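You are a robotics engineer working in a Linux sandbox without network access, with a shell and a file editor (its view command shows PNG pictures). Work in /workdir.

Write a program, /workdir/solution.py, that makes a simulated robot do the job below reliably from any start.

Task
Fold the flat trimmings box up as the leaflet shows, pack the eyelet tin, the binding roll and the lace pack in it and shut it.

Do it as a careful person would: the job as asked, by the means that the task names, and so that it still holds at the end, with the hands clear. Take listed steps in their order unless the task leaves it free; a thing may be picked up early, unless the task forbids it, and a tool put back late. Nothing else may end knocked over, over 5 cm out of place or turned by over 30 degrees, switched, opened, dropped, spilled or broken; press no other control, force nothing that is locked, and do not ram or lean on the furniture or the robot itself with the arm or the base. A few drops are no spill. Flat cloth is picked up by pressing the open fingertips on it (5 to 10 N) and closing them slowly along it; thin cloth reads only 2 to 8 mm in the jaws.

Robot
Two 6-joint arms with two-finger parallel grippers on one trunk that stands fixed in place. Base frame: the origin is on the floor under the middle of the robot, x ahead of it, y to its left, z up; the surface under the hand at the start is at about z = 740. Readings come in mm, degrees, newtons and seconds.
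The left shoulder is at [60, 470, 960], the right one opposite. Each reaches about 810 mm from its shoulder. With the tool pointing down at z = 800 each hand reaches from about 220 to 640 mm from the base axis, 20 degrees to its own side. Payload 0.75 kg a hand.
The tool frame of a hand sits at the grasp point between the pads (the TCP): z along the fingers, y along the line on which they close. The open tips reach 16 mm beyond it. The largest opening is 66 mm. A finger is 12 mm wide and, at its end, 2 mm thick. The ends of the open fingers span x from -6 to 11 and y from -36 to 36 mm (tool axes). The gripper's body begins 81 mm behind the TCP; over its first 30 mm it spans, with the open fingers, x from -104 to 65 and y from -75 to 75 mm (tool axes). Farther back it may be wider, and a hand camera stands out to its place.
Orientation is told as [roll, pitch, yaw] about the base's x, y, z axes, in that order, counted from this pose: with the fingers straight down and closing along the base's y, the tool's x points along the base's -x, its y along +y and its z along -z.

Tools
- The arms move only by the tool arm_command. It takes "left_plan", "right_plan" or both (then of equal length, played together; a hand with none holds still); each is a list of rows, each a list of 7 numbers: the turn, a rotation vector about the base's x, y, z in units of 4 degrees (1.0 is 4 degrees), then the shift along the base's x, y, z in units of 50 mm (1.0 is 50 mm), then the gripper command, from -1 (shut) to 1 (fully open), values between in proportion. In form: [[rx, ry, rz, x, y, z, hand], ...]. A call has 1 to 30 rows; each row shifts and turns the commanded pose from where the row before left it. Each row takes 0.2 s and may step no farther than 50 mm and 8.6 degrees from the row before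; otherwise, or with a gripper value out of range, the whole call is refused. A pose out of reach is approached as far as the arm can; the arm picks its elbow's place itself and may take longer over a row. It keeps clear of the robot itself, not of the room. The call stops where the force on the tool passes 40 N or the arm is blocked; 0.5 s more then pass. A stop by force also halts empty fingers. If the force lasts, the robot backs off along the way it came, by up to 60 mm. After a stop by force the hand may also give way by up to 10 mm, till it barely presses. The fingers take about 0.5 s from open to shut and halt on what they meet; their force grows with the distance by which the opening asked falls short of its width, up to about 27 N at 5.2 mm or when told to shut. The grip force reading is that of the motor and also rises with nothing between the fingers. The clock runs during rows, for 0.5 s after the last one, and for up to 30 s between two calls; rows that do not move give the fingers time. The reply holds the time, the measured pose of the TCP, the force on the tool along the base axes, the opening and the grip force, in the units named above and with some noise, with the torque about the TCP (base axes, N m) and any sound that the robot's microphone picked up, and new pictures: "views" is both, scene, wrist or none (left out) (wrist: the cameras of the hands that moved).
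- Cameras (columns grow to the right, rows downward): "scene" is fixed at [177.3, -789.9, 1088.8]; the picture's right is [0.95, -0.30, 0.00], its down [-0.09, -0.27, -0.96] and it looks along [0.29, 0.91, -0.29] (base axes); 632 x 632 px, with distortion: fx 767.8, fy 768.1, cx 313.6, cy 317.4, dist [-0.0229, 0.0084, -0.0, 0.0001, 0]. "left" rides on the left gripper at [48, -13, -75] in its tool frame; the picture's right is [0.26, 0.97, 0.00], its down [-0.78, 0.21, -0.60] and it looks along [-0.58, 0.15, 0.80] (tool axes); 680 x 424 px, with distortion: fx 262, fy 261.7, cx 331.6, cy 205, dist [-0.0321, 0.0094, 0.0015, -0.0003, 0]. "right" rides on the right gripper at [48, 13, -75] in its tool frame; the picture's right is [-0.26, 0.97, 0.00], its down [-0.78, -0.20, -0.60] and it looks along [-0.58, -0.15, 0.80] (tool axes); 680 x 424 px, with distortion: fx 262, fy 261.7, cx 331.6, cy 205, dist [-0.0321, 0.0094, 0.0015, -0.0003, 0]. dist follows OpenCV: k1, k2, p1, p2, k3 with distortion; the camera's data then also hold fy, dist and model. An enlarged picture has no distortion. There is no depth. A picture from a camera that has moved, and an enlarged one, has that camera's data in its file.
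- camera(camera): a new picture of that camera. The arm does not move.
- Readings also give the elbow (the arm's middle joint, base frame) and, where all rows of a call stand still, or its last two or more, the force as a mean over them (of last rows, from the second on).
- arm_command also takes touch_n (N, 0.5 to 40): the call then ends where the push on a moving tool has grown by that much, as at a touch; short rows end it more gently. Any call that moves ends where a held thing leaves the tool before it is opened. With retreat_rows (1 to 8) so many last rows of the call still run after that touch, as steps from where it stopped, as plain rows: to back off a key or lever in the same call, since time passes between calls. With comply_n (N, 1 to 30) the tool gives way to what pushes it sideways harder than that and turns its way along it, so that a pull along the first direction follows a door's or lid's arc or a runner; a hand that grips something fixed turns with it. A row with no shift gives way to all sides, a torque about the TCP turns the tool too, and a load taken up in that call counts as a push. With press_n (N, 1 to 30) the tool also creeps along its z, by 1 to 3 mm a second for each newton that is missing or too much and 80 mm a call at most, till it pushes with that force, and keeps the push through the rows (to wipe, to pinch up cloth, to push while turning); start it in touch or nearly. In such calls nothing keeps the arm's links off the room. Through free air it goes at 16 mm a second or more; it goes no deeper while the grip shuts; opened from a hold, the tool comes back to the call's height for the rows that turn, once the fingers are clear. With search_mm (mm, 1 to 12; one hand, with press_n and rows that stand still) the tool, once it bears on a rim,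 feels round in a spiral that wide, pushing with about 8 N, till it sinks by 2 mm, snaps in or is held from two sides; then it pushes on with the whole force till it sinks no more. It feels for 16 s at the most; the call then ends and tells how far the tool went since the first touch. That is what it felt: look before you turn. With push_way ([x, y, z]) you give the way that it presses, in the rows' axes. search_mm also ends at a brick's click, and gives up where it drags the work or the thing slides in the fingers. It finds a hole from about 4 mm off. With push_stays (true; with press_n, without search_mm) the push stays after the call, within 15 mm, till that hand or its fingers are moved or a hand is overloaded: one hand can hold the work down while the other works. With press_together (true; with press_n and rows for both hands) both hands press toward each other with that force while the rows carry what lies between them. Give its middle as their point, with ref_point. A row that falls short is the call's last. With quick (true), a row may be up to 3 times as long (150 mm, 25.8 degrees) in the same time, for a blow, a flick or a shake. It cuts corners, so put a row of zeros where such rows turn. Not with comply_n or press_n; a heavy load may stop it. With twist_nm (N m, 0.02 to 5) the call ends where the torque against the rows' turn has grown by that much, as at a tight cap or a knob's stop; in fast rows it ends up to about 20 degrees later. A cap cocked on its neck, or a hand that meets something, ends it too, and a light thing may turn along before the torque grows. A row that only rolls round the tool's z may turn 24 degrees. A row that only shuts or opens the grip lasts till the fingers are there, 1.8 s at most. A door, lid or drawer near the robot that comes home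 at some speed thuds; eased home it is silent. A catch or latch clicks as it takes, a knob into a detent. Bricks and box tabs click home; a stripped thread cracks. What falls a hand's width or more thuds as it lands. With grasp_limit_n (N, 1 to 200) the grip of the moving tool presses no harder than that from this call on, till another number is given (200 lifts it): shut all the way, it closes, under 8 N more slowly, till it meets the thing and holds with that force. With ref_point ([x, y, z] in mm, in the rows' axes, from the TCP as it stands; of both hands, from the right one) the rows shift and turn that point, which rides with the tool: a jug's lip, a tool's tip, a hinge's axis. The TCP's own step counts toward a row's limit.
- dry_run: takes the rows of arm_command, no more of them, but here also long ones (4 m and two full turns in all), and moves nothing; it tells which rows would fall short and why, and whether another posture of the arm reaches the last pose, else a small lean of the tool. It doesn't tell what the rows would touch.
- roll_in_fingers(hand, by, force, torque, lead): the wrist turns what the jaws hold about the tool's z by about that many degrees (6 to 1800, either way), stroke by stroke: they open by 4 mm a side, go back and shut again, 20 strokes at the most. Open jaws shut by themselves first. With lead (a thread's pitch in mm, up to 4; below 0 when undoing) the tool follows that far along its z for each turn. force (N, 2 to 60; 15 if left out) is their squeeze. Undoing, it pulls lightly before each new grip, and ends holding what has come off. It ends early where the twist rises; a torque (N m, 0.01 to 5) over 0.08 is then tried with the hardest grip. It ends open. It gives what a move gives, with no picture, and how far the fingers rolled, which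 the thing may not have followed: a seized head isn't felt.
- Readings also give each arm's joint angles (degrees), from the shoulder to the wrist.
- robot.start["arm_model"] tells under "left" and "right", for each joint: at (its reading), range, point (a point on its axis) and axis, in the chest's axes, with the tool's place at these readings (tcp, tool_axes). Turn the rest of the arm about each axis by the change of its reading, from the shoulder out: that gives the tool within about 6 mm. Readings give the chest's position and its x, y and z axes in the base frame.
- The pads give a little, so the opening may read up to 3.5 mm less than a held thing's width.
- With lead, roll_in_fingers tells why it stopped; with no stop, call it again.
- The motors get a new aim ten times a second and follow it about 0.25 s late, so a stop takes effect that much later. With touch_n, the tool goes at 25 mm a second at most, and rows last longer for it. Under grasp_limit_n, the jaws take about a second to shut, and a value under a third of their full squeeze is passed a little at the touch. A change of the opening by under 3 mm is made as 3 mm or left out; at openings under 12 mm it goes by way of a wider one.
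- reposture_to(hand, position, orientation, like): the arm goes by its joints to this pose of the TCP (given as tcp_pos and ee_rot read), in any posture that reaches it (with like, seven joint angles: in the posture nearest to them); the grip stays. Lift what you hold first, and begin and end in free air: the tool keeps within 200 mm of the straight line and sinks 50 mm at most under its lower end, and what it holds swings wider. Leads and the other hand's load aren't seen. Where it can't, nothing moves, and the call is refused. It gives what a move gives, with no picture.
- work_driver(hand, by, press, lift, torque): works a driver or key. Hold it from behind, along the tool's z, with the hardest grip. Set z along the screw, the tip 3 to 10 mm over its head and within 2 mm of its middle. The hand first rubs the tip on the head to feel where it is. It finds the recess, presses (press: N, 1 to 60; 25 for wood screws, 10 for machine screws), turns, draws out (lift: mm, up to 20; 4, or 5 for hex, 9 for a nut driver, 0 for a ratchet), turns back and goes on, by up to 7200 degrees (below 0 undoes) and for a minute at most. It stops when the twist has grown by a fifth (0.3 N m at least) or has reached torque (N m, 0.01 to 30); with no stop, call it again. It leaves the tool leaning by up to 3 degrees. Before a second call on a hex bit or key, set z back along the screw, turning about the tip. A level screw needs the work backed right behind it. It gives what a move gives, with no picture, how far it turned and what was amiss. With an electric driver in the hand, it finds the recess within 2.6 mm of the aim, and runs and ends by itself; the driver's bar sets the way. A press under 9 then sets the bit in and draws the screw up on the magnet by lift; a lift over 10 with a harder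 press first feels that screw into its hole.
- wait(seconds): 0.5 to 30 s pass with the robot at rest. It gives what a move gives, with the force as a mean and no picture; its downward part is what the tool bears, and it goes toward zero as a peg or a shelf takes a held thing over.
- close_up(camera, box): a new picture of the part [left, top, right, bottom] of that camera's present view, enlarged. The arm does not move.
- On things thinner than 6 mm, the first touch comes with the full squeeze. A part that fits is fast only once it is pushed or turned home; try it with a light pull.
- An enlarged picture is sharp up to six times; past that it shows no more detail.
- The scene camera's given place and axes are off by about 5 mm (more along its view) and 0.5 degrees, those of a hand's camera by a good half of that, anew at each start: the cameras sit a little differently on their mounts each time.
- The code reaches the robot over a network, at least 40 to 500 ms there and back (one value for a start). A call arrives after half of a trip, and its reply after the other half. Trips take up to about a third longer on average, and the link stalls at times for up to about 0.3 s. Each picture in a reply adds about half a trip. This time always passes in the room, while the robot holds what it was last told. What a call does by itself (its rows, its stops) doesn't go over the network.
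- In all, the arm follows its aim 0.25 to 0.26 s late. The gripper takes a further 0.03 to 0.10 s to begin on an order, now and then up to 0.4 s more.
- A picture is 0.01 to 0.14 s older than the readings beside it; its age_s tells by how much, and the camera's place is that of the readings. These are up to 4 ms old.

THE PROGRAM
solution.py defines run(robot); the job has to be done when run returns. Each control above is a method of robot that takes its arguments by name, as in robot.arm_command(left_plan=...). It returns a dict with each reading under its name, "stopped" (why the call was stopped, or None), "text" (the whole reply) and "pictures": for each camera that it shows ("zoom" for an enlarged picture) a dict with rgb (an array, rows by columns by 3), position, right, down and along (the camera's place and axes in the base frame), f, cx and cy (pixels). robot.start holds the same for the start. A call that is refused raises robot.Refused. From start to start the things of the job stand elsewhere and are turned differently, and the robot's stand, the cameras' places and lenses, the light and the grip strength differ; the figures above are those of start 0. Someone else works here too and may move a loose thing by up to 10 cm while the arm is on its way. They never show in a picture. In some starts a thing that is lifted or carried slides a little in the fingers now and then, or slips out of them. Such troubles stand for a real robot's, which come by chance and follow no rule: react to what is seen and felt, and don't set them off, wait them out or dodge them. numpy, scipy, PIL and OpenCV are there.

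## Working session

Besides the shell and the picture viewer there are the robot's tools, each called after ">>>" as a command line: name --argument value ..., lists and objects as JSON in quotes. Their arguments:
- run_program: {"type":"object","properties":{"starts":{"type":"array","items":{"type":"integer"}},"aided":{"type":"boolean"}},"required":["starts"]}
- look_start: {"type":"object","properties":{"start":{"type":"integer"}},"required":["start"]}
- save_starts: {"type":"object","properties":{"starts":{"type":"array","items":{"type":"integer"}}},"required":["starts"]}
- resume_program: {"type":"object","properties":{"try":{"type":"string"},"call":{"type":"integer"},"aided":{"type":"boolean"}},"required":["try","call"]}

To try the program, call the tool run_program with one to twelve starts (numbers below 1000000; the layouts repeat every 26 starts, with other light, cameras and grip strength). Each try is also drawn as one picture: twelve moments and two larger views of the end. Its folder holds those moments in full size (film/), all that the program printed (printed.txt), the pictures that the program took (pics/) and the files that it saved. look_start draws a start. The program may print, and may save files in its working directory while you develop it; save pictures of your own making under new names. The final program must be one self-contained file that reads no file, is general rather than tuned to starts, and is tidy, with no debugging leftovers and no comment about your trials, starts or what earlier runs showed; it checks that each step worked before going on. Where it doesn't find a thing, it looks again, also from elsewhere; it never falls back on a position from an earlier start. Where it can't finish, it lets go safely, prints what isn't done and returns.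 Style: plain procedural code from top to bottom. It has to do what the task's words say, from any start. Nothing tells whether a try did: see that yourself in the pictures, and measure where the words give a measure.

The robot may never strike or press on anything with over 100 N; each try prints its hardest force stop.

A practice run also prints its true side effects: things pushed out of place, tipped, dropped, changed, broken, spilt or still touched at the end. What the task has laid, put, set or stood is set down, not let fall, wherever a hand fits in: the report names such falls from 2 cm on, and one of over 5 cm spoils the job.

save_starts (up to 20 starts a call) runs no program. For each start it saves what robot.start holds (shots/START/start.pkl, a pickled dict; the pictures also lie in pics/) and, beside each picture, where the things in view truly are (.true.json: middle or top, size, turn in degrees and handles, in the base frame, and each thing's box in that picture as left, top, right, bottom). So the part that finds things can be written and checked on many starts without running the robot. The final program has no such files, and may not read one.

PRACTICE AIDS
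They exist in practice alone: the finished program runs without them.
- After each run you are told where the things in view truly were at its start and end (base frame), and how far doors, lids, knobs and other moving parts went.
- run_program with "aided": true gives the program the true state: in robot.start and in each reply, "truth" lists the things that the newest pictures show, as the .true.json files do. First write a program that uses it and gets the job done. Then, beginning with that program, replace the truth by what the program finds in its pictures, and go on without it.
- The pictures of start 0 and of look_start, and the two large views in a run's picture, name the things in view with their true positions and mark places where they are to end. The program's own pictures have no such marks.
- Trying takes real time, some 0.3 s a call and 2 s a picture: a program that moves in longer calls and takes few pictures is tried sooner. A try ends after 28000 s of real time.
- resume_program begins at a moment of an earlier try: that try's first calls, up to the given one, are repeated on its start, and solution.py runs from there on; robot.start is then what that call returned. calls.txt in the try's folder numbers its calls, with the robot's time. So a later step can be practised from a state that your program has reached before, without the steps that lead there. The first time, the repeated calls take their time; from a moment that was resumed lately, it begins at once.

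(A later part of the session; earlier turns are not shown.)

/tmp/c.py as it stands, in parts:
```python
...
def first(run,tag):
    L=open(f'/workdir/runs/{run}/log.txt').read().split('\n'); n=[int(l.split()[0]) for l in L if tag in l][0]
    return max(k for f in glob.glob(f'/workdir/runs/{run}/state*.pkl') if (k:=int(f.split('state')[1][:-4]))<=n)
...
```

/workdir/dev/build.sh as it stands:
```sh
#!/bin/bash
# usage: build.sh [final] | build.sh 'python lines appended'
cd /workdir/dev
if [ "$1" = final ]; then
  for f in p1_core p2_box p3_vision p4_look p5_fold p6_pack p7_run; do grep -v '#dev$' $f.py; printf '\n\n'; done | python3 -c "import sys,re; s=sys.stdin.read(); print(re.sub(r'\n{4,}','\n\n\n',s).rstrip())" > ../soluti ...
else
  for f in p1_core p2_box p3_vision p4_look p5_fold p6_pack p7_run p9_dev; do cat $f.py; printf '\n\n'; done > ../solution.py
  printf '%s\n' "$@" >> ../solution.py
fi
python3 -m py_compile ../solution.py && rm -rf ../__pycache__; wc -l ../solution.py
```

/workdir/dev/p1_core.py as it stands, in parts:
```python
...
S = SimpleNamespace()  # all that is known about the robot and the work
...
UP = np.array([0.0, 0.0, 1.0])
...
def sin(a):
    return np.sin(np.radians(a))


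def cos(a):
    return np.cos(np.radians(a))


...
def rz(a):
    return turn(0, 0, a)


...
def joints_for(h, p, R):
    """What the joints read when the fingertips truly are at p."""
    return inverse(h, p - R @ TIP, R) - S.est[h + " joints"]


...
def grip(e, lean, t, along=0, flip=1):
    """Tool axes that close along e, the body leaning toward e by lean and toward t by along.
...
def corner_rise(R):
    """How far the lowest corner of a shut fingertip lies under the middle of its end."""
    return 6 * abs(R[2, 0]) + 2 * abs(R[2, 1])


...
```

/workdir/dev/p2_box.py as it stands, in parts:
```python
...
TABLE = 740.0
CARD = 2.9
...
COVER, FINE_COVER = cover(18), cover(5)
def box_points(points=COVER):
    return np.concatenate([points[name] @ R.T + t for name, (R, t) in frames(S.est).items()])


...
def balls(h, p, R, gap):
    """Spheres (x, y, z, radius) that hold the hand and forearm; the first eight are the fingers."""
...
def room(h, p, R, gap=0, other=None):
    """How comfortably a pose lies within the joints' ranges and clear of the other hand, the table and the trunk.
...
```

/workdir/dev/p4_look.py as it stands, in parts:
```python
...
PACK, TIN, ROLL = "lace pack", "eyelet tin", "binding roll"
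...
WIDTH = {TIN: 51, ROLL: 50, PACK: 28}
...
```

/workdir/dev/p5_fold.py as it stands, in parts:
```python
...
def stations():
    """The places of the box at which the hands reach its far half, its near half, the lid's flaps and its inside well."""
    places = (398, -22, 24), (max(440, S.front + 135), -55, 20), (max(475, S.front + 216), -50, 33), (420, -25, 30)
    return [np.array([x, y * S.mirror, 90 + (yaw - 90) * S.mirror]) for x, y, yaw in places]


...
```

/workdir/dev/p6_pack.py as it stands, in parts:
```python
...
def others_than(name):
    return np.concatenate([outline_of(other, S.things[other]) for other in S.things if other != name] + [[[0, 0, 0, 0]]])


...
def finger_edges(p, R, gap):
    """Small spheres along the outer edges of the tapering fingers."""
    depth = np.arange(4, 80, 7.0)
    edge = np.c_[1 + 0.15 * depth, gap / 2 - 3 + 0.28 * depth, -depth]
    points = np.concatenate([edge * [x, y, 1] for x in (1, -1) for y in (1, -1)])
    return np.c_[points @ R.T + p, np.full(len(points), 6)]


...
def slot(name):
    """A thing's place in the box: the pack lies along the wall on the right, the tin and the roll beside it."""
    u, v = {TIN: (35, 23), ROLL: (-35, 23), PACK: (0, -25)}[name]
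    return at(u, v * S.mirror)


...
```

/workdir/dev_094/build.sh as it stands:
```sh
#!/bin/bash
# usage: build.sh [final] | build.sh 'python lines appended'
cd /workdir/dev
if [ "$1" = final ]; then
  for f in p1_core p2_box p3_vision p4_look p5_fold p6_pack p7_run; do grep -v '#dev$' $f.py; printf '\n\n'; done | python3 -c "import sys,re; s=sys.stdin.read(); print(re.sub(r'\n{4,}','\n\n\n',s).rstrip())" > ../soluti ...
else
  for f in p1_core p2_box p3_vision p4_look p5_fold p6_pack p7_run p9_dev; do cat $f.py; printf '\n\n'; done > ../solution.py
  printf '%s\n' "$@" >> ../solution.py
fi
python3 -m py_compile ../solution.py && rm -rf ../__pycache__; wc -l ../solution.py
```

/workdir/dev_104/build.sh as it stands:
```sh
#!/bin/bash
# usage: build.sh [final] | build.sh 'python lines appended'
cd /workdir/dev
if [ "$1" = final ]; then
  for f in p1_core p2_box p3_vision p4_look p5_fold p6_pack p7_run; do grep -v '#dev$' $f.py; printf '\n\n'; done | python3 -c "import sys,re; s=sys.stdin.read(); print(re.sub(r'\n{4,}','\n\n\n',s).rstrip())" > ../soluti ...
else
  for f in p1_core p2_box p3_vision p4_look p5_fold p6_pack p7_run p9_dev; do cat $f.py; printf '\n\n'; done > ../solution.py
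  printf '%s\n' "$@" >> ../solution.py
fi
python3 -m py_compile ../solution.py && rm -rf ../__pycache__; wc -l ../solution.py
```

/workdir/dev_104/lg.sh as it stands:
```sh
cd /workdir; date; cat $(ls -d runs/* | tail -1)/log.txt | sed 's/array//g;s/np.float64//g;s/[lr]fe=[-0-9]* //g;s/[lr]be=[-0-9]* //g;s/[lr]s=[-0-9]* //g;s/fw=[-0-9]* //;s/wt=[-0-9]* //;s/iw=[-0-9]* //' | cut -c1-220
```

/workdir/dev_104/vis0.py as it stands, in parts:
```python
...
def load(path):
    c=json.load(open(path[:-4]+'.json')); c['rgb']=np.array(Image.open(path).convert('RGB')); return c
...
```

```bash
cd /workdir/runs; cut -c1-170 106_start2/log.txt; cat /tmp/f2.txt | python3 -c "
import sys
for l in sys.stdin:
    p=l.strip().split('|'); seen=[]
    for x in p[1:]:
        if ('grasp' in x or 'TROUBLE' in x or 'GAVE' in x) and x[:40] not in [y[:40] for y in seen]: seen.append(x)
    print(p[0],*[x.replace(' grasp','').replace('eyelet ','').replace('binding ','').replace('lace ','') for x in seen])
"
```

```text
0 resume 094_start2 640 1291.4 1291.4
640 == shut the lid
650 r swing [ 2 111 137] [ 2 151 98] err [2 0 -1] g 55.3 bw=71 l=4 fl=58 nwg=97 fwg=95 [430 33 151]
653 r swing [ 1 70 114] [ 1 116 68] err [1 0 0] g 65.0 bw=87 l=6 fl=58 nwg=97 fwg=95 [430 33 151]
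656 r swing [1 56 94] [ 1 102 48] err [1 0 0] g 65.0 bw=91 l=14 fl=58 nwg=97 fwg=95 [430 33 151]
659 r swing [1 42 88] [1 89 43] err [1 0 0] g 65.0 bw=91 l=32 fl=58 nwg=97 fwg=95 [430 33 151]
662 r swing [1 27 85] [1 75 41] err [1 -2 1] g 65.0 bw=91 l=47 fl=58 nwg=97 fwg=95 [431 34 151]
664 r swing [0 20 82] [0 68 38] err [0 -1 0] g 65.0 bw=91 l=54 fl=58 nwg=97 fwg=95 [431 35 151]
670 see agree 0.92 [430.5 38.2 151.9] [-0.5 2.2 0.9] bw=91 l=54 fl=57 nbe=85/90 fbe=85/90 fwg=99/95
676 l 57.5 0.4 [-1 -63 111] [ 0 -37 136] err [-1 -1 0] g 36.7 bw=91 l=54 fl=62 nwg=96 fwg=95 [431 36 151]
678 l 69.5 0.6 [ 0 -60 105] [ 0 -34 131] err [0 0 -1] g 36.7 bw=91 l=54 fl=72 nwg=96 fwg=95 [431 36 151]
680 l 81.5 1.2 [ 0 -58 102] [ 0 -32 128] err [0 -1 1] g 36.7 bw=90 l=55 fl=80 nwg=96 fwg=95 [431 36 151]
682 l 93.5 1.6 [-1 -54 96] [-1 -28 122] err [-1 -1 -1] g 36.8 bw=90 l=56 fl=90 nwg=96 fwg=95 [430 35 151]
684 l 105.5 2.0 [-1 -48 93] [ 0 -22 119] err [-1 -1 -1] g 37.0 bw=90 l=56 fl=102 nwg=96 fwg=95 [430 35 151]
686 l 122 2.8 [ 2 -43 93] [ 1 -17 119] err [2 -3 1] g 37.1 bw=90 l=56 fl=113 nwg=96 fwg=95 [430 35 151]
688 l down 58.3 [ 0 -38 89] [ 0 -19 107] err [0 1 1] g 26.3 bw=89 l=58 fl=124 nwg=96 fwg=95 [430 35 151]
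690 l down 62.9 [-1 -40 80] [-1 -21 99] err [-1 3 1] g 26.6 bw=89 l=62 fl=126 nwg=96 fwg=95 [430 35 151]
692 l down 67.6 [-1 -42 71] [-1 -23 90] err [-1 3 1] g 26.9 bw=88 l=68 fl=126 nwg=96 fwg=95 [429 35 151]
694 l down 72.3 [-1 -43 60] [-1 -24 79] err [-1 3 0] g 27.0 bw=88 l=74 fl=127 nwg=96 fwg=95 [430 35 151]
696 l down 76.9 [ 0 -45 51] [ 0 -26 71] err [0 3 0] g 26.9 bw=87 l=80 fl=126 nwg=96 fwg=95 [430 35 151]
698 l off flap 30 [-1 -53 53] [-1 -25 69] err [-1 0 -2] g 31.9 bw=88 l=80 fl=109 nwg=96 fwg=95 [430 36 152]
700 l off flap 15 [ 0 -63 60] [ 0 -24 71] err [0 2 0] g 41.0 bw=88 l=79 fl=93 nwg=96 fwg=95 [430 36 151]
702 l off flap -3 [-1 -72 73] [-1 -22 71] err [-1 3 0] g 50.2 bw=87 l=80 fl=92 nwg=96 fwg=95 [430 37 151]
706 l pressed [ 0 -76 49] [ 0 -26 47] err [0 0 -1] g 49.9 bw=87 l=94 fl=86 nwg=96 fwg=95 [431 37 151]
714 doubts (near back ear)
714 see agree 0.78 [430.1 40.6 152.1] [-0.9 3.6 1.1] l=88/94 fl=87 ns=92 nbe=112 fbe=84/89 fwg=99/95
714 flush 2271.7
1 -1   ptbra roll (0 0 1 -180 -180) 11.4   ptlpa pack (0 0 1 118.0 90) 7.1   ptet tin (30 0 1 115.0 100.0) 3.2   ptbr roll (0 0 1 -30.0 -30.0) 4.8   ptlp pack (10 -14 1 114.0 60.0) 1.7 
3 1   ptet tin (20 0 1 -85.0 50.0) 2.7   ptbr roll (20 0 1 -85.0 65.0) 2.3   ptlp pack (10 0 1 61.0 120.0) 3.5 
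5 -1   pteta tin (0 0 1 -180 -180) 13.1   ptlpa pack (0 0 1 137.0 90) 10.6   ptet tin (30 0 1 100.0 100.0) 3.2   ptbr roll (0 0 1 -30.0 -30.0) 4.8   ptlp pack (10 -14 1 114.0 60.0) 1.7 
7 1   pteta tin (0 0 1 -180 -180) 15.3   ptet tin (20 0 1 -85.0 50.0) 2.7   ptbr roll (20 0 1 35.0 65.0) 2.3   ptlp pack (10 0 1 267.0 120.0) 3.5 
9 -1   ptet tin (30 0 1 115.0 100.0) 3.2   ptbr roll (30 0 1 85.0 130.0) 2.7   ptlp pack (10 -14 1 112.0 60.0) 1.7 
11 -1   pteta tin (0 0 1 -180 -180) 15.7   ptet tin (30 0 1 100.0 100.0) 3.2   ptbr roll (0 0 1 -30.0 -30.0) 4.8   ptlp pack (20 -14 1 10.0 60.0) 2.3 
13 1   pteta tin (0 0 1 -180 -180) 7.6   ptet tin (20 0 1 -85.0 50.0) 2.7   ptbr roll (20 0 1 -70.0 65.0) 2.3
```

```bash
cd /workdir/dev; cat > /tmp/c2.py <<'EOF'
exec(open('/tmp/c.py').read().split('# how close')[0])
for run,opts in (('104_start27',[(a,l,f,60) for a in (10,20,30) for l in (0,-8,-14) for f in (1,-1)]),):
    load(run,first(run,'== pack the')); S.est['box']=stations()[3]
    name=PACK;h='right'; S.things.update({TIN:np.r_[slot(TIN)[:2],0],ROLL:np.r_[slot(ROLL)[:2],0]})
    card=box_points(FINE_COVER); card=card[card[:,2]>TABLE+8]
    tops = np.array([(x + r * part * cos(a), y + r * part * sin(a), z + 11) for x, y, z, r in others_than(name) for part in (0.3, 0.65, 1) for a in range(0, 360, 12)])
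    for along,lean,flip,end in opts:
        e=rz(end)[:,0]; R=grip(e,lean,np.cross(UP,e),along,flip)
        z=3.5+corner_rise(R)+abs(R[2,1])*(WIDTH[name]+20)/2; p=np.r_[slot(name)[:2],CARD]+np.r_[R[:2,2]*(10-z),TABLE+z]
        out=[]
        for hand in (finger_edges(p,R,WIDTH[name]+7),balls(h,p,R,WIDTH[name])[8:]):
            for pts in (card,tops):
                d,i=KDTree(pts).query(hand[:,:3]); out.append(round((d-hand[:,3]).min()-3,1))
        print(along,lean,flip,out[:3],joints_for(h,p,R),round(room(h,p,R),1),round(room(h,p+51*UP,R),1))
EOF
python3 /tmp/c2.py | sed 's/np.float64//g'
```

```text
10 0 1 [(28.3), (7.7), (34.8)] [56.  63.4 42.  -7.9 75.1 87.9] -1.5 -1.9
10 0 -1 [(28.3), (7.7), (41.2)] [ 56.5  63.4  42.2  -7.9  75.  -91.6] -1.4 -1.8
10 -8 1 [(26.1), (11.0), (38.5)] [55.9 55.  58.7 -8.7 59.1 91. ] 2.7 2.4
10 -8 -1 [(26.1), (11.0), (42.5)] [ 56.4  55.   58.8  -8.8  59.  -88.5] 2.7 2.4
10 -14 1 [(23.9), (13.3), (32.2)] [ 55.9  50.4  68.4 -10.   48.2  93.6] 5.1 4.8
10 -14 -1 [(23.9), (13.3), (31.7)] [ 56.4  50.5  68.4 -10.2  48.2 -85.8] 5.1 4.9
20 0 1 [(23.2), (6.3), (18.5)] [ 59.5  64.   42.5 -18.2  75.5  94.4] -1.4 -1.6
20 0 -1 [(23.2), (6.3), (28.0)] [ 60.   64.2  42.5 -18.2  75.5 -85.2] -1.4 -1.6
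20 -8 1 [(19.3), (9.9), (22.3)] [ 59.7  55.9  58.5 -20.9  60.8 101. ] 2.6 2.4
20 -8 -1 [(19.3), (9.9), (29.4)] [ 60.2  56.2  58.4 -20.9  60.8 -78.5] 2.6 2.4
20 -14 1 [(16.5), (12.0), (24.4)] [ 59.8  51.5  67.8 -24.2  50.9 106.8] 5.0 4.8
20 -14 -1 [(16.5), (12.0), (23.7)] [ 60.3  51.8  67.6 -24.3  51.1 -72.7] 4.9 4.7
30 0 1 [(16.7), (3.8), (1.8)] [ 62.9  66.   41.3 -28.3  77.8 100.2] -1.7 -1.7
30 0 -1 [(16.7), (3.8), (19.3)] [ 63.3  66.4  41.  -28.2  77.9 -79.4] -1.7 -1.8
30 -8 1 [(12.2), (7.7), (6.3)] [ 63.2  58.3  56.7 -31.8  64.8 109.6] 2.2 2.1
30 -8 -1 [(12.2), (7.7), (12.9)] [ 63.7  58.8  56.3 -31.8  65.  -70. ] 2.1 2.0
30 -14 1 [(8.8), (10.4), (8.8)] [ 63.5  54.1  65.5 -36.   56.5 117.3] 4.4 4.3
30 -14 -1 [(8.8), (10.4), (5.7)] [ 64.   54.6  65.1 -36.   56.7 -62.3] 4.3 4.3
```

```bash
cd /workdir/dev; pkill -f fake.py; ./build.sh 'CAP=2800; VERBOSE={3:1,7:1}'; rm -rf ../dev_107; mkdir ../dev_107; cp p[0-9]*.py ../dev_107
```

```text
2117 ../solution.py
```

>>> run_program --starts '[52,54,55,57,58,60,61,63,64,65,66,67]' --aided true

```text
start 52: the program ran to its end; ended at 1414 s after 737 calls; force stops 6, the hardest at 62 N; side effects: none; picture: runs/107_start52/film.png
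truly, at the start (base frame, mm): flat trimmings box middle [456.0, 21.0, 741.0], turned 35.0 degrees; eyelet tin middle [456.0, 381.0, 748.0], turned -119.0 degrees; flat trimmings box inside top [455.0, 23.0, 743.0], turned 35.0 degrees; binding roll middle [567.0, 344.0, 748.0], turned -175.0 degrees; lace pack middle [427.0, -292.0, 748.0], turned 143.0 degrees; flat trimmings box lid flap middle [310.0, 233.0, 741.0], turned to 0.0 degrees (shut 90.0, open 0.0); flat trimmings box lid middle [356.0, 166.0, 741.0], turned to -0.0 degrees (shut 90.0, open 0.0); flat trimmings box right lid wing middle [439.0, 227.0, 741.0], turned to 0.0 degrees (shut 90.0, open 0.0); flat trimmings box back wall middle [404.0, 96.0, 741.0], turned to -0.0 degrees (shut 90.0, open 0.0); flat trimmings box left lid wing middle [269.0, 110.0, 741.0], turned to 0.0 degrees (shut 90.0, open 0.0); flat trimmings box left side middle [363.0, -43.0, 741.0], turned to 0.0 degrees (shut 90.0, open 0.0); flat trimmings box right back ear middle [498.0, 160.0, 741.0], turned to 0.0 degrees (shut 90.0, open 0.0); flat trimmings box left back ear middle [312.0, 31.0, 741.0], turned to 0.0 degrees (shut 90.0, open 0.0); flat trimmings box left front ear middle [416.0, -119.0, 741.0], turned to -0.0 degrees (shut 90.0, open 0.0); flat trimmings box right side middle [549.0, 86.0, 741.0], turned to 0.0 degrees (shut 90.0, open 0.0); flat trimmings box front wall middle [507.0, -53.0, 741.0], turned to -0.0 degrees (shut 90.0, open 0.0)
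truly, at the end (base frame, mm): flat trimmings box middle [421.0, -30.0, 741.0], turned 30.0 degrees; eyelet tin middle [530.0, 434.0, 748.0], turned -121.0 degrees; flat trimmings box inside top [420.0, -29.0, 743.0], turned 30.0 degrees; binding roll middle [567.0, 344.0, 748.0], turned -175.0 degrees; lace pack middle [420.0, -308.0, 748.0], turned -1.0 degrees; flat trimmings box lid flap middle [322.0, 142.0, 867.0], turned to 58.1 degrees (shut 90.0, open 0.0); flat trimmings box right lid wing middle [423.0, 137.0, 823.0], turned to 95.6 degrees (shut 90.0, open 0.0); flat trimmings box lid middle [345.0, 102.0, 809.0], turned to 1.3 degrees (shut 90.0, open 0.0); flat trimmings box left front ear middle [397.0, -120.0, 764.0], turned to 89.5 degrees (shut 90.0, open 0.0); flat trimmings box wall top middle [454.0, -88.0, 785.0], turned to 83.5 degrees (shut 90.0, open 0.0); flat trimmings box left side middle [341.0, -76.0, 763.0], turned to 88.7 degrees (shut 90.0, open 0.0); flat trimmings box left lid wing middle [275.0, 52.0, 823.0], turned to 96.9 degrees (shut 90.0, open 0.0); flat trimmings box front wall middle [455.0, -90.0, 763.0], turned to 89.3 degrees (shut 90.0, open 0.0); flat trimmings box inner wall middle [452.0, -84.0, 764.0], turned to 95.5 degrees (shut 90.0, open 0.0); flat trimmings box left back ear middle [328.0, -5.0, 763.0], turned to 85.2 degrees (shut 90.0, open 0.0); flat trimmings box right back ear middle [446.0, 63.0, 763.0], turned to 84.2 degrees (shut 90.0, open 0.0)
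truly, parts that move: flat trimmings box lid flap turns from 90 (shut) to 0 (open) degrees: 0 at the start, 0 to 113.8 on the way, 58.1 at the end; flat trimmings box lid turns from 90 (shut) to 0 (open) degrees: -0 at the start, -0.1 to 11.7 on the way, 1.3 at the end; flat trimmings box right lid wing turns from 90 (shut) to 0 (open) degrees: 0 at the start, 0 to 165.5 on the way, 95.6 at the end; flat trimmings box back wall turns from 90 (shut) to 0 (open) degrees: -0 at the start, -0.6 to 90.6 on the way, 38.4 at the end; flat trimmings box left lid wing turns from 90 (shut) to 0 (open) degrees: 0 at the start, 0 to 168.9 on the way, 96.9 at the end; flat trimmings box left side turns from 90 (shut) to 0 (open) degrees: 0 at the start, 0 to 146.3 on the way, 88.7 at the end; flat trimmings box right back ear turns from 90 (shut) to 0 (open) degrees: 0 at the start, -70.1 to 153.8 on the way, 84.2 at the end; flat trimmings box left back ear turns from 90 (shut) to 0 (open) degrees: 0 at the start, -27.9 to 152 on the way, 85.2 at the end
fold the near side up: stopped in row 3 (right hand): the force on the tool passed its limit at 40 N (the readings are from after the stop); the commanded pose is now the measured one
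pack the eyelet tin: stopped in row 4 (left hand): the force on the tool passed its limit at 60 N (the readings are from after the stop); the commanded pose is now the measured one
pack the eyelet tin: stopped in row 4 (left hand): the force on the tool passed its limit at 51 N (the readings are from after the stop); the commanded pose is now the measured one
pack the eyelet tin: stopped in row 4 (left hand): the force on the tool passed its limit at 62 N (the readings are from after the stop); the commanded pose is now the measured one
pack the eyelet tin: stopped in row 4 (left hand): the force on the tool passed its limit at 50 N (the readings are from after the stop); the commanded pose is now the measured one
pack the eyelet tin: stopped in row 4 (left hand): the force on the tool passed its limit at 61 N (the readings are from after the stop); the commanded pose is now the measured one
Stopped: could not pack the eyelet tin. Not done: packing, shutting.

start 54: the program ran to its end; ended at 1188 s after 553 calls; force stops 0; side effects: none; picture: runs/107_start54/film.png
truly, at the start (base frame, mm): flat trimmings box middle [368.0, 9.0, 741.0], turned 159.0 degrees; eyelet tin middle [617.0, 252.0, 748.0], turned -89.0 degrees; flat trimmings box inside top [368.0, 7.0, 743.0], turned 159.0 degrees; binding roll middle [412.0, 291.0, 748.0], turned 39.0 degrees; lace pack middle [406.0, -317.0, 748.0], turned -149.0 degrees; flat trimmings box right back ear middle [230.0, -35.0, 741.0], turned to 0.0 degrees (shut 90.0, open 0.0); flat trimmings box back wall middle [336.0, -76.0, 741.0], turned to -0.0 degrees (shut 90.0, open 0.0); flat trimmings box right lid wing middle [208.0, -121.0, 741.0], turned to 0.0 degrees (shut 90.0, open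 0.0); flat trimmings box lid middle [305.0, -156.0, 741.0], turned to -0.0 degrees (shut 90.0, open 0.0); flat trimmings box right front ear middle [296.0, 136.0, 741.0], turned to -0.0 degrees (shut 90.0, open 0.0); flat trimmings box right side middle [263.0, 49.0, 741.0], turned to 0.0 degrees (shut 90.0, open 0.0); flat trimmings box wall top middle [410.0, 116.0, 741.0], turned to -0.0 degrees (shut 90.0, open 0.0); flat trimmings box inner wall middle [419.0, 139.0, 741.0], turned to 0.0 degrees (shut 90.0, open 0.0); flat trimmings box front wall middle [401.0, 93.0, 741.0], turned to -0.0 degrees (shut 90.0, open 0.0); flat trimmings box lid flap middle [275.0, -231.0, 741.0], turned to 0.0 degrees (shut 90.0, open 0.0); flat trimmings box left back ear middle [441.0, -116.0, 741.0], turned to 0.0 degrees (shut 90.0, open 0.0)
truly, at the end (base frame, mm): flat trimmings box middle [395.0, 13.0, 741.0], turned 154.0 degrees; eyelet tin middle [617.0, 252.0, 748.0], turned -89.0 degrees; flat trimmings box inside top [394.0, 11.0, 743.0], turned 154.0 degrees; binding roll middle [412.0, 291.0, 748.0], turned 39.0 degrees; lace pack middle [406.0, -317.0, 748.0], turned -149.0 degrees; flat trimmings box inner wall middle [432.0, 89.0, 794.0], turned to 39.1 degrees (shut 90.0, open 0.0); flat trimmings box right front ear middle [365.0, 102.0, 764.0], turned to 88.1 degrees (shut 90.0, open 0.0); flat trimmings box wall top middle [439.0, 102.0, 775.0], turned to 50.7 degrees (shut 90.0, open 0.0); flat trimmings box right side middle [312.0, 54.0, 763.0], turned to 86.9 degrees (shut 90.0, open 0.0); flat trimmings box front wall middle [432.0, 89.0, 757.0], turned to 44.5 degrees (shut 90.0, open 0.0); flat trimmings box lid flap middle [282.0, -218.0, 742.0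], turned to 0.1 degrees (shut 90.0, open 0.0); flat trimmings box left lid wing middle [409.0, -193.0, 742.0], turned to 0.1 degrees (shut 90.0, open 0.0); flat trimmings box left front ear middle [481.0, 44.0, 762.0], turned to 88.5 degrees (shut 90.0, open 0.0); flat trimmings box lid middle [317.0, -145.0, 742.0], turned to -0.0 degrees (shut 90.0, open 0.0); flat trimmings box right back ear middle [303.0, -19.0, 764.0], turned to 80.6 degrees (shut 90.0, open 0.0); flat trimmings box left back ear middle [424.0, -80.0, 762.0], turned to 77.3 degrees (shut 90.0, open 0.0)
truly, parts that move: flat trimmings box right back ear turns from 90 (shut) to 0 (open) degrees: 0 at the start, -26.6 to 141.7 on the way, 80.6 at the end; flat trimmings box back wall turns from 90 (shut) to 0 (open) degrees: -0 at the start, -0.3 to 0.3 on the way, 0 at the end; flat trimmings box right lid wing turns from 90 (shut) to 0 (open) degrees: 0 at the start, 0 to 0.2 on the way, 0.2 at the end; flat trimmings box lid turns from 90 (shut) to 0 (open) degrees: -0 at the start, -0.3 to 0.2 on the way, -0 at the end; flat trimmings box right front ear turns from 90 (shut) to 0 (open) degrees: -0 at the start, -26.7 to 152.8 on the way, 88.1 at the end; flat trimmings box right side turns from 90 (shut) to 0 (open) degrees: 0 at the start, 0 to 145.6 on the way, 86.9 at the end; flat trimmings box wall top turns from 90 (shut) to 0 (open) degrees: -0 at the start, -0 to 105.4 on the way, 50.7 at the end; flat trimmings box inner wall turns from 90 (shut) to 0 (open) degrees: 0 at the start, -0.5 to 77.7 on the way, 39.1 at the end
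lock the front wall: the card has jammed
lock the front wall: the card has jammed
lock the front wall: the card has jammed
lock the front wall: the card has jammed
lock the front wall: the card has jammed
Stopped: could not lock the front wall. Not done: the front wall, the lid's flaps, the back wall, packing, shutting.

start 55: the program ran to its end; ended at 1590 s after 795 calls; force stops 0; side effects: none; picture: runs/107_start55/film.png
truly, at the start (base frame, mm): flat trimmings box middle [426.0, -73.0, 741.0], turned 7.0 degrees; eyelet tin middle [518.0, 302.0, 748.0], turned -46.0 degrees; flat trimmings box inside top [426.0, -71.0, 743.0], turned 7.0 degrees; binding roll middle [367.0, 329.0, 748.0], turned -154.0 degrees; lace pack middle [424.0, -354.0, 748.0], turned -29.0 degrees; flat trimmings box left front ear middle [325.0, -178.0, 741.0], turned to -0.0 degrees (shut 90.0, open 0.0); flat trimmings box left side middle [314.0, -86.0, 741.0], turned to 0.0 degrees (shut 90.0, open 0.0); flat trimmings box front wall middle [437.0, -163.0, 741.0], turned to -0.0 degrees (shut 90.0, open 0.0); flat trimmings box wall top middle [440.0, -188.0, 741.0], turned to -0.0 degrees (shut 90.0, open 0.0); flat trimmings box inner wall middle [443.0, -212.0, 741.0], turned to 0.0 degrees (shut 90.0, open 0.0); flat trimmings box left back ear middle [304.0, 3.0, 741.0], turned to 0.0 degrees (shut 90.0, open 0.0); flat trimmings box left lid wing middle [303.0, 93.0, 741.0], turned to 0.0 degrees (shut 90.0, open 0.0); flat trimmings box back wall middle [416.0, 17.0, 741.0], turned to -0.0 degrees (shut 90.0, open 0.0); flat trimmings box lid flap middle [396.0, 183.0, 741.0], turned to 0.0 degrees (shut 90.0, open 0.0); flat trimmings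 box lid middle [405.0, 102.0, 741.0], turned to 0.0 degrees (shut 90.0, open 0.0); flat trimmings box right front ear middle [550.0, -152.0, 741.0], turned to -0.0 degrees (shut 90.0, open 0.0)
truly, at the end (base frame, mm): flat trimmings box middle [423.0, -40.0, 741.0], turned 30.0 degrees; flat trimmings box inside top [423.0, -39.0, 743.0], turned 30.0 degrees; flat trimmings box left front ear middle [401.0, -129.0, 763.0], turned to 89.5 degrees (shut 90.0, open 0.0); flat trimmings box wall top middle [456.0, -97.0, 785.0], turned to 87.0 degrees (shut 90.0, open 0.0); flat trimmings box front wall middle [458.0, -100.0, 763.0], turned to 89.3 degrees (shut 90.0, open 0.0); flat trimmings box back wall middle [388.0, 21.0, 763.0], turned to 87.2 degrees (shut 90.0, open 0.0); flat trimmings box inner wall middle [455.0, -94.0, 764.0], turned to 92.1 degrees (shut 90.0, open 0.0); flat trimmings box lid flap middle [452.0, -90.0, 762.0], turned to 84.4 degrees (shut 90.0, open 0.0); flat trimmings box left side middle [344.0, -86.0, 763.0], turned to 89.6 degrees (shut 90.0, open 0.0); flat trimmings box left lid wing middle [346.0, -79.0, 766.0], turned to 91.0 degrees (shut 90.0, open 0.0); flat trimmings box right lid wing middle [496.0, 8.0, 766.0], turned to 92.1 degrees (shut 90.0, open 0.0); flat trimmings box lid middle [420.0, -34.0, 782.0], turned to 95.1 degrees (shut 90.0, open 0.0); flat trimmings box right side middle [503.0, 6.0, 763.0], turned to 89.9 degrees (shut 90.0, open 0.0); flat trimmings box right front ear middle [512.0, -65.0, 763.0], turned to 89.5 degrees (shut 90.0, open 0.0); leaflet middle [728.0, 85.0, 873.0], turned -80.0 degrees
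truly, parts that move: flat trimmings box left front ear turns from 90 (shut) to 0 (open) degrees: -0 at the start, -28.1 to 151.5 on the way, 89.5 at the end; flat trimmings box left side turns from 90 (shut) to 0 (open) degrees: 0 at the start, 0 to 146.7 on the way, 89.6 at the end; flat trimmings box front wall turns from 90 (shut) to 0 (open) degrees: -0 at the start, -0.2 to 90.7 on the way, 89.3 at the end; flat trimmings box wall top turns from 90 (shut) to 0 (open) degrees: -0 at the start, -0 to 98.6 on the way, 87 at the end; flat trimmings box inner wall turns from 90 (shut) to 0 (open) degrees: 0 at the start, -6 to 108.7 on the way, 92.1 at the end; flat trimmings box left back ear turns from 90 (shut) to 0 (open) degrees: 0 at the start, -28.1 to 146.3 on the way, 89.5 at the end; flat trimmings box left lid wing turns from 90 (shut) to 0 (open) degrees: 0 at the start, 0 to 165.1 on the way, 91 at the end; flat trimmings box back wall turns from 90 (shut) to 0 (open) degrees: -0 at the start, -0.6 to 90.6 on the way, 87.2 at the end
The box is folded, packed and shut.

start 57: the program ran to its end; ended at 2009 s after 977 calls; force stops 0; side effects: none; picture: runs/107_start57/film.png
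truly, at the start (base frame, mm): flat trimmings box middle [447.0, 36.0, 741.0], turned -164.0 degrees; eyelet tin middle [424.0, 238.0, 748.0], turned 51.0 degrees; flat trimmings box inside top [447.0, 34.0, 743.0], turned -164.0 degrees; binding roll middle [542.0, 286.0, 748.0], turned 19.0 degrees; lace pack middle [494.0, -308.0, 748.0], turned 47.0 degrees; flat trimmings box right back ear middle [363.0, -82.0, 741.0], turned to 0.0 degrees (shut 90.0, open 0.0); flat trimmings box right lid wing middle [396.0, -165.0, 741.0], turned to 0.0 degrees (shut 90.0, open 0.0); flat trimmings box right side middle [338.0, 5.0, 741.0], turned to 0.0 degrees (shut 90.0, open 0.0); flat trimmings box inner wall middle [409.0, 170.0, 741.0], turned to 0.0 degrees (shut 90.0, open 0.0); flat trimmings box wall top middle [415.0, 147.0, 741.0], turned to -0.0 degrees (shut 90.0, open 0.0); flat trimmings box back wall middle [471.0, -52.0, 741.0], turned to -0.0 degrees (shut 90.0, open 0.0); flat trimmings box front wall middle [422.0, 123.0, 741.0], turned to -0.0 degrees (shut 90.0, open 0.0); flat trimmings box lid middle [495.0, -134.0, 741.0], turned to -0.0 degrees (shut 90.0, open 0.0); flat trimmings box right front ear middle [313.0, 94.0, 741.0], turned to -0.0 degrees (shut 90.0, open 0.0); flat trimmings box left front ear middle [530.0, 156.0, 741.0], turned to -0.0 degrees (shut 90.0, open 0.0); flat trimmings box lid flap middle [517.0, -212.0, 741.0], turned to 0.0 degrees (shut 90.0, open 0.0)
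truly, at the end (base frame, mm): flat trimmings box middle [426.0, 34.0, 741.0], turned 151.0 degrees; eyelet tin middle [470.0, 36.0, 751.0], turned 50.0 degrees; binding roll middle [406.0, 70.0, 751.0], turned 20.0 degrees; lace pack middle [421.0, 6.0, 751.0], turned 148.0 degrees; flat trimmings box right front ear middle [401.0, 123.0, 763.0], turned to 89.5 degrees (shut 90.0, open 0.0); flat trimmings box wall top middle [458.0, 92.0, 785.0], turned to 88.2 degrees (shut 90.0, open 0.0); flat trimmings box left back ear middle [452.0, -56.0, 762.0], turned to 89.4 degrees (shut 90.0, open 0.0); flat trimmings box lid flap middle [454.0, 85.0, 779.0], turned to 89.7 degrees (shut 90.0, open 0.0); flat trimmings box back wall middle [392.0, -27.0, 763.0], turned to 86.6 degrees (shut 90.0, open 0.0); flat trimmings box front wall middle [459.0, 95.0, 763.0], turned to 89.3 degrees (shut 90.0, open 0.0); flat trimmings box inner wall middle [456.0, 89.0, 764.0], turned to 90.8 degrees (shut 90.0, open 0.0); flat trimmings box right lid wing middle [349.0, 72.0, 774.0], turned to 96.1 degrees (shut 90.0, open 0.0); flat trimmings box right side middle [345.0, 78.0, 763.0], turned to 89.4 degrees (shut 90.0, open 0.0); flat trimmings box lid middle [422.0, 27.0, 790.0], turned to 88.3 degrees (shut 90.0, open 0.0); flat trimmings box left lid wing middle [499.0, -10.0, 774.0], turned to 96.8 degrees (shut 90.0, open 0.0); flat trimmings box left side middle [506.0, -10.0, 763.0], turned to 91.3 degrees (shut 90.0, open 0.0)
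truly, parts that move: flat trimmings box right back ear turns from 90 (shut) to 0 (open) degrees: 0 at the start, -30 to 153 on the way, 89.3 at the end; flat trimmings box right lid wing turns from 90 (shut) to 0 (open) degrees: 0 at the start, 0 to 166 on the way, 96.1 at the end; flat trimmings box right side turns from 90 (shut) to 0 (open) degrees: 0 at the start, 0 to 147.1 on the way, 89.4 at the end; flat trimmings box inner wall turns from 90 (shut) to 0 (open) degrees: 0 at the start, -7.1 to 108.9 on the way, 90.8 at the end; flat trimmings box wall top turns from 90 (shut) to 0 (open) degrees: -0 at the start, -0 to 117.4 on the way, 88.2 at the end; flat trimmings box back wall turns from 90 (shut) to 0 (open) degrees: -0 at the start, -0.4 to 90.7 on the way, 86.6 at the end; flat trimmings box front wall turns from 90 (shut) to 0 (open) degrees: -0 at the start, -0.2 to 89.9 on the way, 89.3 at the end; flat trimmings box lid turns from 90 (shut) to 0 (open) degrees: -0 at the start, -0.2 to 92.5 on the way, 88.3 at the end
fold the far side up: could not move the box
pack the eyelet tin: the eyelet tin was missed
The box is folded, packed and shut.

start 58: the program ran to its end; ended at 1451 s after 801 calls; force stops 0; side effects: none; picture: runs/107_start58/film.png
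truly, at the start (base frame, mm): flat trimmings box middle [407.0, 105.0, 741.0], turned 176.0 degrees; eyelet tin middle [625.0, 258.0, 748.0], turned -170.0 degrees; flat trimmings box inside top [407.0, 103.0, 743.0], turned 176.0 degrees; binding roll middle [557.0, 379.0, 748.0], turned -10.0 degrees; lace pack middle [448.0, -272.0, 748.0], turned -165.0 degrees; flat trimmings box lid middle [396.0, -71.0, 741.0], turned to -0.0 degrees (shut 90.0, open 0.0); flat trimmings box right lid wing middle [293.0, -67.0, 741.0], turned to 0.0 degrees (shut 90.0, open 0.0); flat trimmings box back wall middle [401.0, 14.0, 741.0], turned to -0.0 degrees (shut 90.0, open 0.0); flat trimmings box right back ear middle [289.0, 22.0, 741.0], turned to 0.0 degrees (shut 90.0, open 0.0); flat trimmings box lid flap middle [390.0, -152.0, 741.0], turned to 0.0 degrees (shut 90.0, open 0.0); flat trimmings box left lid wing middle [498.0, -81.0, 741.0], turned to 0.0 degrees (shut 90.0, open 0.0); flat trimmings box right side middle [295.0, 112.0, 741.0], turned to 0.0 degrees (shut 90.0, open 0.0); flat trimmings box right front ear middle [301.0, 205.0, 741.0], turned to -0.0 degrees (shut 90.0, open 0.0); flat trimmings box left back ear middle [514.0, 7.0, 741.0], turned to 0.0 degrees (shut 90.0, open 0.0); flat trimmings box wall top middle [415.0, 220.0, 741.0], turned to -0.0 degrees (shut 90.0, open 0.0); flat trimmings box inner wall middle [417.0, 244.0, 741.0], turned to 0.0 degrees (shut 90.0, open 0.0)
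truly, at the end (base frame, mm): flat trimmings box middle [417.0, 32.0, 741.0], turned 150.0 degrees; flat trimmings box inside top [416.0, 31.0, 743.0], turned 150.0 degrees; binding roll middle [400.0, 70.0, 751.0], turned -11.0 degrees; lace pack middle [408.0, 7.0, 751.0], turned -34.0 degrees; flat trimmings box right front ear middle [394.0, 121.0, 763.0], turned to 89.5 degrees (shut 90.0, open 0.0); flat trimmings box left back ear middle [443.0, -58.0, 763.0], turned to 90.6 degrees (shut 90.0, open 0.0); flat trimmings box wall top middle [450.0, 90.0, 785.0], turned to 87.0 degrees (shut 90.0, open 0.0); flat trimmings box back wall middle [382.0, -29.0, 763.0], turned to 87.1 degrees (shut 90.0, open 0.0); flat trimmings box front wall middle [452.0, 92.0, 763.0], turned to 89.3 degrees (shut 90.0, open 0.0); flat trimmings box lid flap middle [446.0, 82.0, 768.0], turned to 86.8 degrees (shut 90.0, open 0.0); flat trimmings box inner wall middle [448.0, 86.0, 764.0], turned to 92.0 degrees (shut 90.0, open 0.0); flat trimmings box right lid wing middle [341.0, 71.0, 769.0], turned to 97.5 degrees (shut 90.0, open 0.0); flat trimmings box right side middle [338.0, 78.0, 763.0], turned to 89.5 degrees (shut 90.0, open 0.0); flat trimmings box left lid wing middle [489.0, -14.0, 769.0], turned to 95.8 degrees (shut 90.0, open 0.0); flat trimmings box lid middle [414.0, 26.0, 785.0], turned to 92.6 degrees (shut 90.0, open 0.0); flat trimmings box left side middle [496.0, -13.0, 763.0], turned to 90.6 degrees (shut 90.0, open 0.0)
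truly, parts that move: flat trimmings box lid turns from 90 (shut) to 0 (open) degrees: -0 at the start, -0.3 to 92.8 on the way, 92.6 at the end; flat trimmings box right lid wing turns from 90 (shut) to 0 (open) degrees: 0 at the start, 0 to 168.9 on the way, 97.5 at the end; flat trimmings box back wall turns from 90 (shut) to 0 (open) degrees: -0 at the start, -0.4 to 90.6 on the way, 87.1 at the end; flat trimmings box right back ear turns from 90 (shut) to 0 (open) degrees: 0 at the start, -32.1 to 153.8 on the way, 89.3 at the end; flat trimmings box lid flap turns from 90 (shut) to 0 (open) degrees: 0 at the start, 0 to 136.6 on the way, 86.8 at the end; flat trimmings box left lid wing turns from 90 (shut) to 0 (open) degrees: 0 at the start, 0 to 165.8 on the way, 95.8 at the end; flat trimmings box right side turns from 90 (shut) to 0 (open) degrees: 0 at the start, 0 to 147.6 on the way, 89.5 at the end; flat trimmings box right front ear turns from 90 (shut) to 0 (open) degrees: -0 at the start, -32.2 to 149.9 on the way, 89.5 at the end
The box is folded, packed and shut.

start 60: the program ran to its end; ended at 1706 s after 847 calls; force stops 0; side effects: none; picture: runs/107_start60/film.png
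truly, at the start (base frame, mm): flat trimmings box middle [448.0, 152.0, 741.0], turned -176.0 degrees; eyelet tin middle [513.0, 417.0, 748.0], turned 45.0 degrees; flat trimmings box inside top [448.0, 151.0, 743.0], turned -176.0 degrees; binding roll middle [417.0, 370.0, 748.0], turned 169.0 degrees; lace pack middle [659.0, -201.0, 748.0], turned 55.0 degrees; flat trimmings box right back ear middle [342.0, 55.0, 741.0], turned to 0.0 degrees (shut 90.0, open 0.0); flat trimmings box right lid wing middle [358.0, -33.0, 741.0], turned to 0.0 degrees (shut 90.0, open 0.0); flat trimmings box inner wall middle [438.0, 292.0, 741.0], turned to 0.0 degrees (shut 90.0, open 0.0); flat trimmings box wall top middle [440.0, 268.0, 741.0], turned to -0.0 degrees (shut 90.0, open 0.0); flat trimmings box right side middle [335.0, 144.0, 741.0], turned to 0.0 degrees (shut 90.0, open 0.0); flat trimmings box right front ear middle [329.0, 237.0, 741.0], turned to -0.0 degrees (shut 90.0, open 0.0); flat trimmings box front wall middle [441.0, 243.0, 741.0], turned to -0.0 degrees (shut 90.0, open 0.0); flat trimmings box back wall middle [454.0, 62.0, 741.0], turned to -0.0 degrees (shut 90.0, open 0.0); flat trimmings box lid middle [460.0, -23.0, 741.0], turned to -0.0 degrees (shut 90.0, open 0.0); flat trimmings box lid flap middle [466.0, -104.0, 741.0], turned to 0.0 degrees (shut 90.0, open 0.0); flat trimmings box left front ear middle [554.0, 253.0, 741.0], turned to -0.0 degrees (shut 90.0, open 0.0)
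truly, at the end (base frame, mm): flat trimmings box middle [421.0, 33.0, 741.0], turned 150.0 degrees; eyelet tin middle [463.0, 33.0, 751.0], turned 30.0 degrees; flat trimmings box inside top [420.0, 32.0, 743.0], turned 150.0 degrees; binding roll middle [402.0, 70.0, 751.0], turned 168.0 degrees; flat trimmings box wall top middle [454.0, 90.0, 784.0], turned to 92.1 degrees (shut 90.0, open 0.0); flat trimmings box left back ear middle [445.0, -57.0, 763.0], turned to 89.7 degrees (shut 90.0, open 0.0); flat trimmings box back wall middle [386.0, -27.0, 763.0], turned to 87.0 degrees (shut 90.0, open 0.0); flat trimmings box lid flap middle [450.0, 83.0, 769.0], turned to 87.1 degrees (shut 90.0, open 0.0); flat trimmings box front wall middle [456.0, 93.0, 763.0], turned to 89.3 degrees (shut 90.0, open 0.0); flat trimmings box inner wall middle [453.0, 87.0, 763.0], turned to 87.0 degrees (shut 90.0, open 0.0); flat trimmings box right lid wing middle [346.0, 73.0, 769.0], turned to 97.8 degrees (shut 90.0, open 0.0); flat trimmings box right side middle [342.0, 80.0, 763.0], turned to 89.6 degrees (shut 90.0, open 0.0); flat trimmings box lid middle [417.0, 27.0, 785.0], turned to 92.2 degrees (shut 90.0, open 0.0); flat trimmings box left lid wing middle [492.0, -13.0, 769.0], turned to 98.0 degrees (shut 90.0, open 0.0); flat trimmings box left side middle [500.0, -13.0, 763.0], turned to 90.9 degrees (shut 90.0, open 0.0); flat trimmings box right back ear middle [330.0, 11.0, 763.0], turned to 89.3 degrees (shut 90.0, open 0.0)
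truly, parts that move: flat trimmings box right back ear turns from 90 (shut) to 0 (open) degrees: 0 at the start, -34.3 to 152 on the way, 89.3 at the end; flat trimmings box right lid wing turns from 90 (shut) to 0 (open) degrees: 0 at the start, 0 to 168.7 on the way, 97.8 at the end; flat trimmings box inner wall turns from 90 (shut) to 0 (open) degrees: 0 at the start, -8.2 to 109.7 on the way, 87 at the end; flat trimmings box wall top turns from 90 (shut) to 0 (open) degrees: -0 at the start, -0 to 101.6 on the way, 92.1 at the end; flat trimmings box right side turns from 90 (shut) to 0 (open) degrees: 0 at the start, 0 to 148 on the way, 89.6 at the end; flat trimmings box right front ear turns from 90 (shut) to 0 (open) degrees: -0 at the start, -34.4 to 153.1 on the way, 89.5 at the end; flat trimmings box front wall turns from 90 (shut) to 0 (open) degrees: -0 at the start, -1.7 to 90 on the way, 89.3 at the end; flat trimmings box back wall turns from 90 (shut) to 0 (open) degrees: -0 at the start, -0.6 to 90.7 on the way, 87 at the end
pack the lace pack: stopped in row 1 (right hand): the held thing left the tool; the commanded pose is now the measured one
The box is folded, packed and shut.

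start 61: the program ran to its end; ended at 2101 s after 968 calls; force stops 2, the hardest at 40 N; side effects: none; picture: runs/107_start61/film.png
truly, at the start (base frame, mm): flat trimmings box middle [427.0, 142.0, 741.0], turned 179.0 degrees; eyelet tin middle [509.0, 352.0, 748.0], turned 152.0 degrees; flat trimmings box inside top [427.0, 140.0, 743.0], turned 179.0 degrees; binding roll middle [628.0, 211.0, 748.0], turned 14.0 degrees; lace pack middle [460.0, -325.0, 748.0], turned -2.0 degrees; flat trimmings box right lid wing middle [321.0, -36.0, 741.0], turned to 0.0 degrees (shut 90.0, open 0.0); flat trimmings box lid middle [425.0, -34.0, 741.0], turned to 0.0 degrees (shut 90.0, open 0.0); flat trimmings box lid flap middle [424.0, -116.0, 741.0], turned to 0.0 degrees (shut 90.0, open 0.0); flat trimmings box right back ear middle [313.0, 53.0, 741.0], turned to 0.0 degrees (shut 90.0, open 0.0); flat trimmings box back wall middle [426.0, 51.0, 741.0], turned to -0.0 degrees (shut 90.0, open 0.0); flat trimmings box left lid wing middle [528.0, -38.0, 741.0], turned to 0.0 degrees (shut 90.0, open 0.0); flat trimmings box inner wall middle [428.0, 282.0, 741.0], turned to 0.0 degrees (shut 90.0, open 0.0); flat trimmings box wall top middle [428.0, 257.0, 741.0], turned to -0.0 degrees (shut 90.0, open 0.0); flat trimmings box front wall middle [428.0, 233.0, 741.0], turned to -0.0 degrees (shut 90.0, open 0.0); flat trimmings box right side middle [313.0, 143.0, 741.0], turned to 0.0 degrees (shut 90.0, open 0.0); flat trimmings box left back ear middle [538.0, 50.0, 741.0], turned to 0.0 degrees (shut 90.0, open 0.0)
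truly, at the end (base frame, mm): flat trimmings box middle [429.0, 31.0, 741.0], turned 150.0 degrees; eyelet tin middle [473.0, 33.0, 751.0], turned 137.0 degrees; flat trimmings box inside top [428.0, 29.0, 743.0], turned 150.0 degrees; binding roll middle [412.0, 67.0, 751.0], turned 45.0 degrees; lace pack middle [429.0, -365.0, 748.0], turned -34.0 degrees; flat trimmings box lid flap middle [330.0, -140.0, 868.0], turned to 59.5 degrees (shut 90.0, open 0.0); flat trimmings box left lid wing middle [431.0, -136.0, 824.0], turned to 96.5 degrees (shut 90.0, open 0.0); flat trimmings box lid middle [353.0, -100.0, 810.0], turned to 0.4 degrees (shut 90.0, open 0.0); flat trimmings box wall top middle [462.0, 88.0, 785.0], turned to 89.0 degrees (shut 90.0, open 0.0); flat trimmings box right side middle [350.0, 77.0, 763.0], turned to 89.4 degrees (shut 90.0, open 0.0); flat trimmings box right lid wing middle [285.0, -51.0, 824.0], turned to 103.3 degrees (shut 90.0, open 0.0); flat trimmings box front wall middle [464.0, 91.0, 763.0], turned to 89.3 degrees (shut 90.0, open 0.0); flat trimmings box inner wall middle [460.0, 85.0, 764.0], turned to 90.0 degrees (shut 90.0, open 0.0); flat trimmings box right back ear middle [337.0, 6.0, 763.0], turned to 84.9 degrees (shut 90.0, open 0.0); flat trimmings box left back ear middle [454.0, -60.0, 763.0], turned to 88.2 degrees (shut 90.0, open 0.0); flat trimmings box back wall middle [386.0, -43.0, 755.0], turned to 39.6 degrees (shut 90.0, open 0.0)
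truly, parts that move: flat trimmings box right lid wing turns from 90 (shut) to 0 (open) degrees: 0 at the start, 0 to 172 on the way, 103.3 at the end; flat trimmings box lid turns from 90 (shut) to 0 (open) degrees: 0 at the start, -0.3 to 13.1 on the way, 0.4 at the end; flat trimmings box lid flap turns from 90 (shut) to 0 (open) degrees: 0 at the start, 0 to 120 on the way, 59.5 at the end; flat trimmings box right back ear turns from 90 (shut) to 0 (open) degrees: 0 at the start, -41.2 to 148.6 on the way, 84.9 at the end; flat trimmings box back wall turns from 90 (shut) to 0 (open) degrees: -0 at the start, -0.4 to 90.6 on the way, 39.6 at the end; flat trimmings box left lid wing turns from 90 (shut) to 0 (open) degrees: 0 at the start, 0 to 164.3 on the way, 96.5 at the end; flat trimmings box inner wall turns from 90 (shut) to 0 (open) degrees: 0 at the start, -7.2 to 109.3 on the way, 90 at the end; flat trimmings box wall top turns from 90 (shut) to 0 (open) degrees: -0 at the start, -0 to 112.2 on the way, 89 at the end
fold the near wing up: stopped in row 3 (left hand): the force on the tool passed its limit at 40 N (the readings are from after the stop); the commanded pose is now the measured one
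fold the near wing up: stopped in row 2 (left hand): the force on the tool passed its limit at 40 N (the readings are from after the stop); the commanded pose is now the measured one
pack the lace pack: the lace pack has slipped out
pack the lace pack: stopped in row 3 (right hand): the held thing left the tool; the commanded pose is now the measured one
pack the lace pack: the lace pack has slipped out
pack the lace pack: stopped in row 3 (right hand): the held thing left the tool; the commanded pose is now the measured one
pack the lace pack: stopped in row 3 (right hand): the held thing left the tool; the commanded pose is now the measured one
Stopped: could not pack the lace pack. Not done: packing, shutting.

start 63: the program ran to its end; ended at 1787 s after 987 calls; force stops 0; side effects: none; picture: runs/107_start63/film.png
truly, at the start (base frame, mm): flat trimmings box middle [432.0, -6.0, 741.0], turned -155.0 degrees; eyelet tin middle [339.0, 248.0, 748.0], turned -1.0 degrees; flat trimmings box inside top [433.0, -8.0, 743.0], turned -155.0 degrees; binding roll middle [578.0, 341.0, 748.0], turned -50.0 degrees; lace pack middle [563.0, -360.0, 748.0], turned -56.0 degrees; flat trimmings box inner wall middle [373.0, 121.0, 741.0], turned to 0.0 degrees (shut 90.0, open 0.0); flat trimmings box wall top middle [383.0, 98.0, 741.0], turned to -0.0 degrees (shut 90.0, open 0.0); flat trimmings box front wall middle [394.0, 76.0, 741.0], turned to -0.0 degrees (shut 90.0, open 0.0); flat trimmings box left front ear middle [495.0, 125.0, 741.0], turned to -0.0 degrees (shut 90.0, open 0.0); flat trimmings box right front ear middle [290.0, 30.0, 741.0], turned to -0.0 degrees (shut 90.0, open 0.0); flat trimmings box left side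 middle [534.0, 41.0, 741.0], turned to 0.0 degrees (shut 90.0, open 0.0); flat trimmings box right side middle [329.0, -54.0, 741.0], turned to 0.0 degrees (shut 90.0, open 0.0); flat trimmings box right back ear middle [367.0, -136.0, 741.0], turned to 0.0 degrees (shut 90.0, open 0.0); flat trimmings box back wall middle [470.0, -89.0, 741.0], turned to -0.0 degrees (shut 90.0, open 0.0); flat trimmings box right lid wing middle [413.0, -212.0, 741.0], turned to 0.0 degrees (shut 90.0, open 0.0); flat trimmings box left back ear middle [572.0, -41.0, 741.0], turned to 0.0 degrees (shut 90.0, open 0.0)
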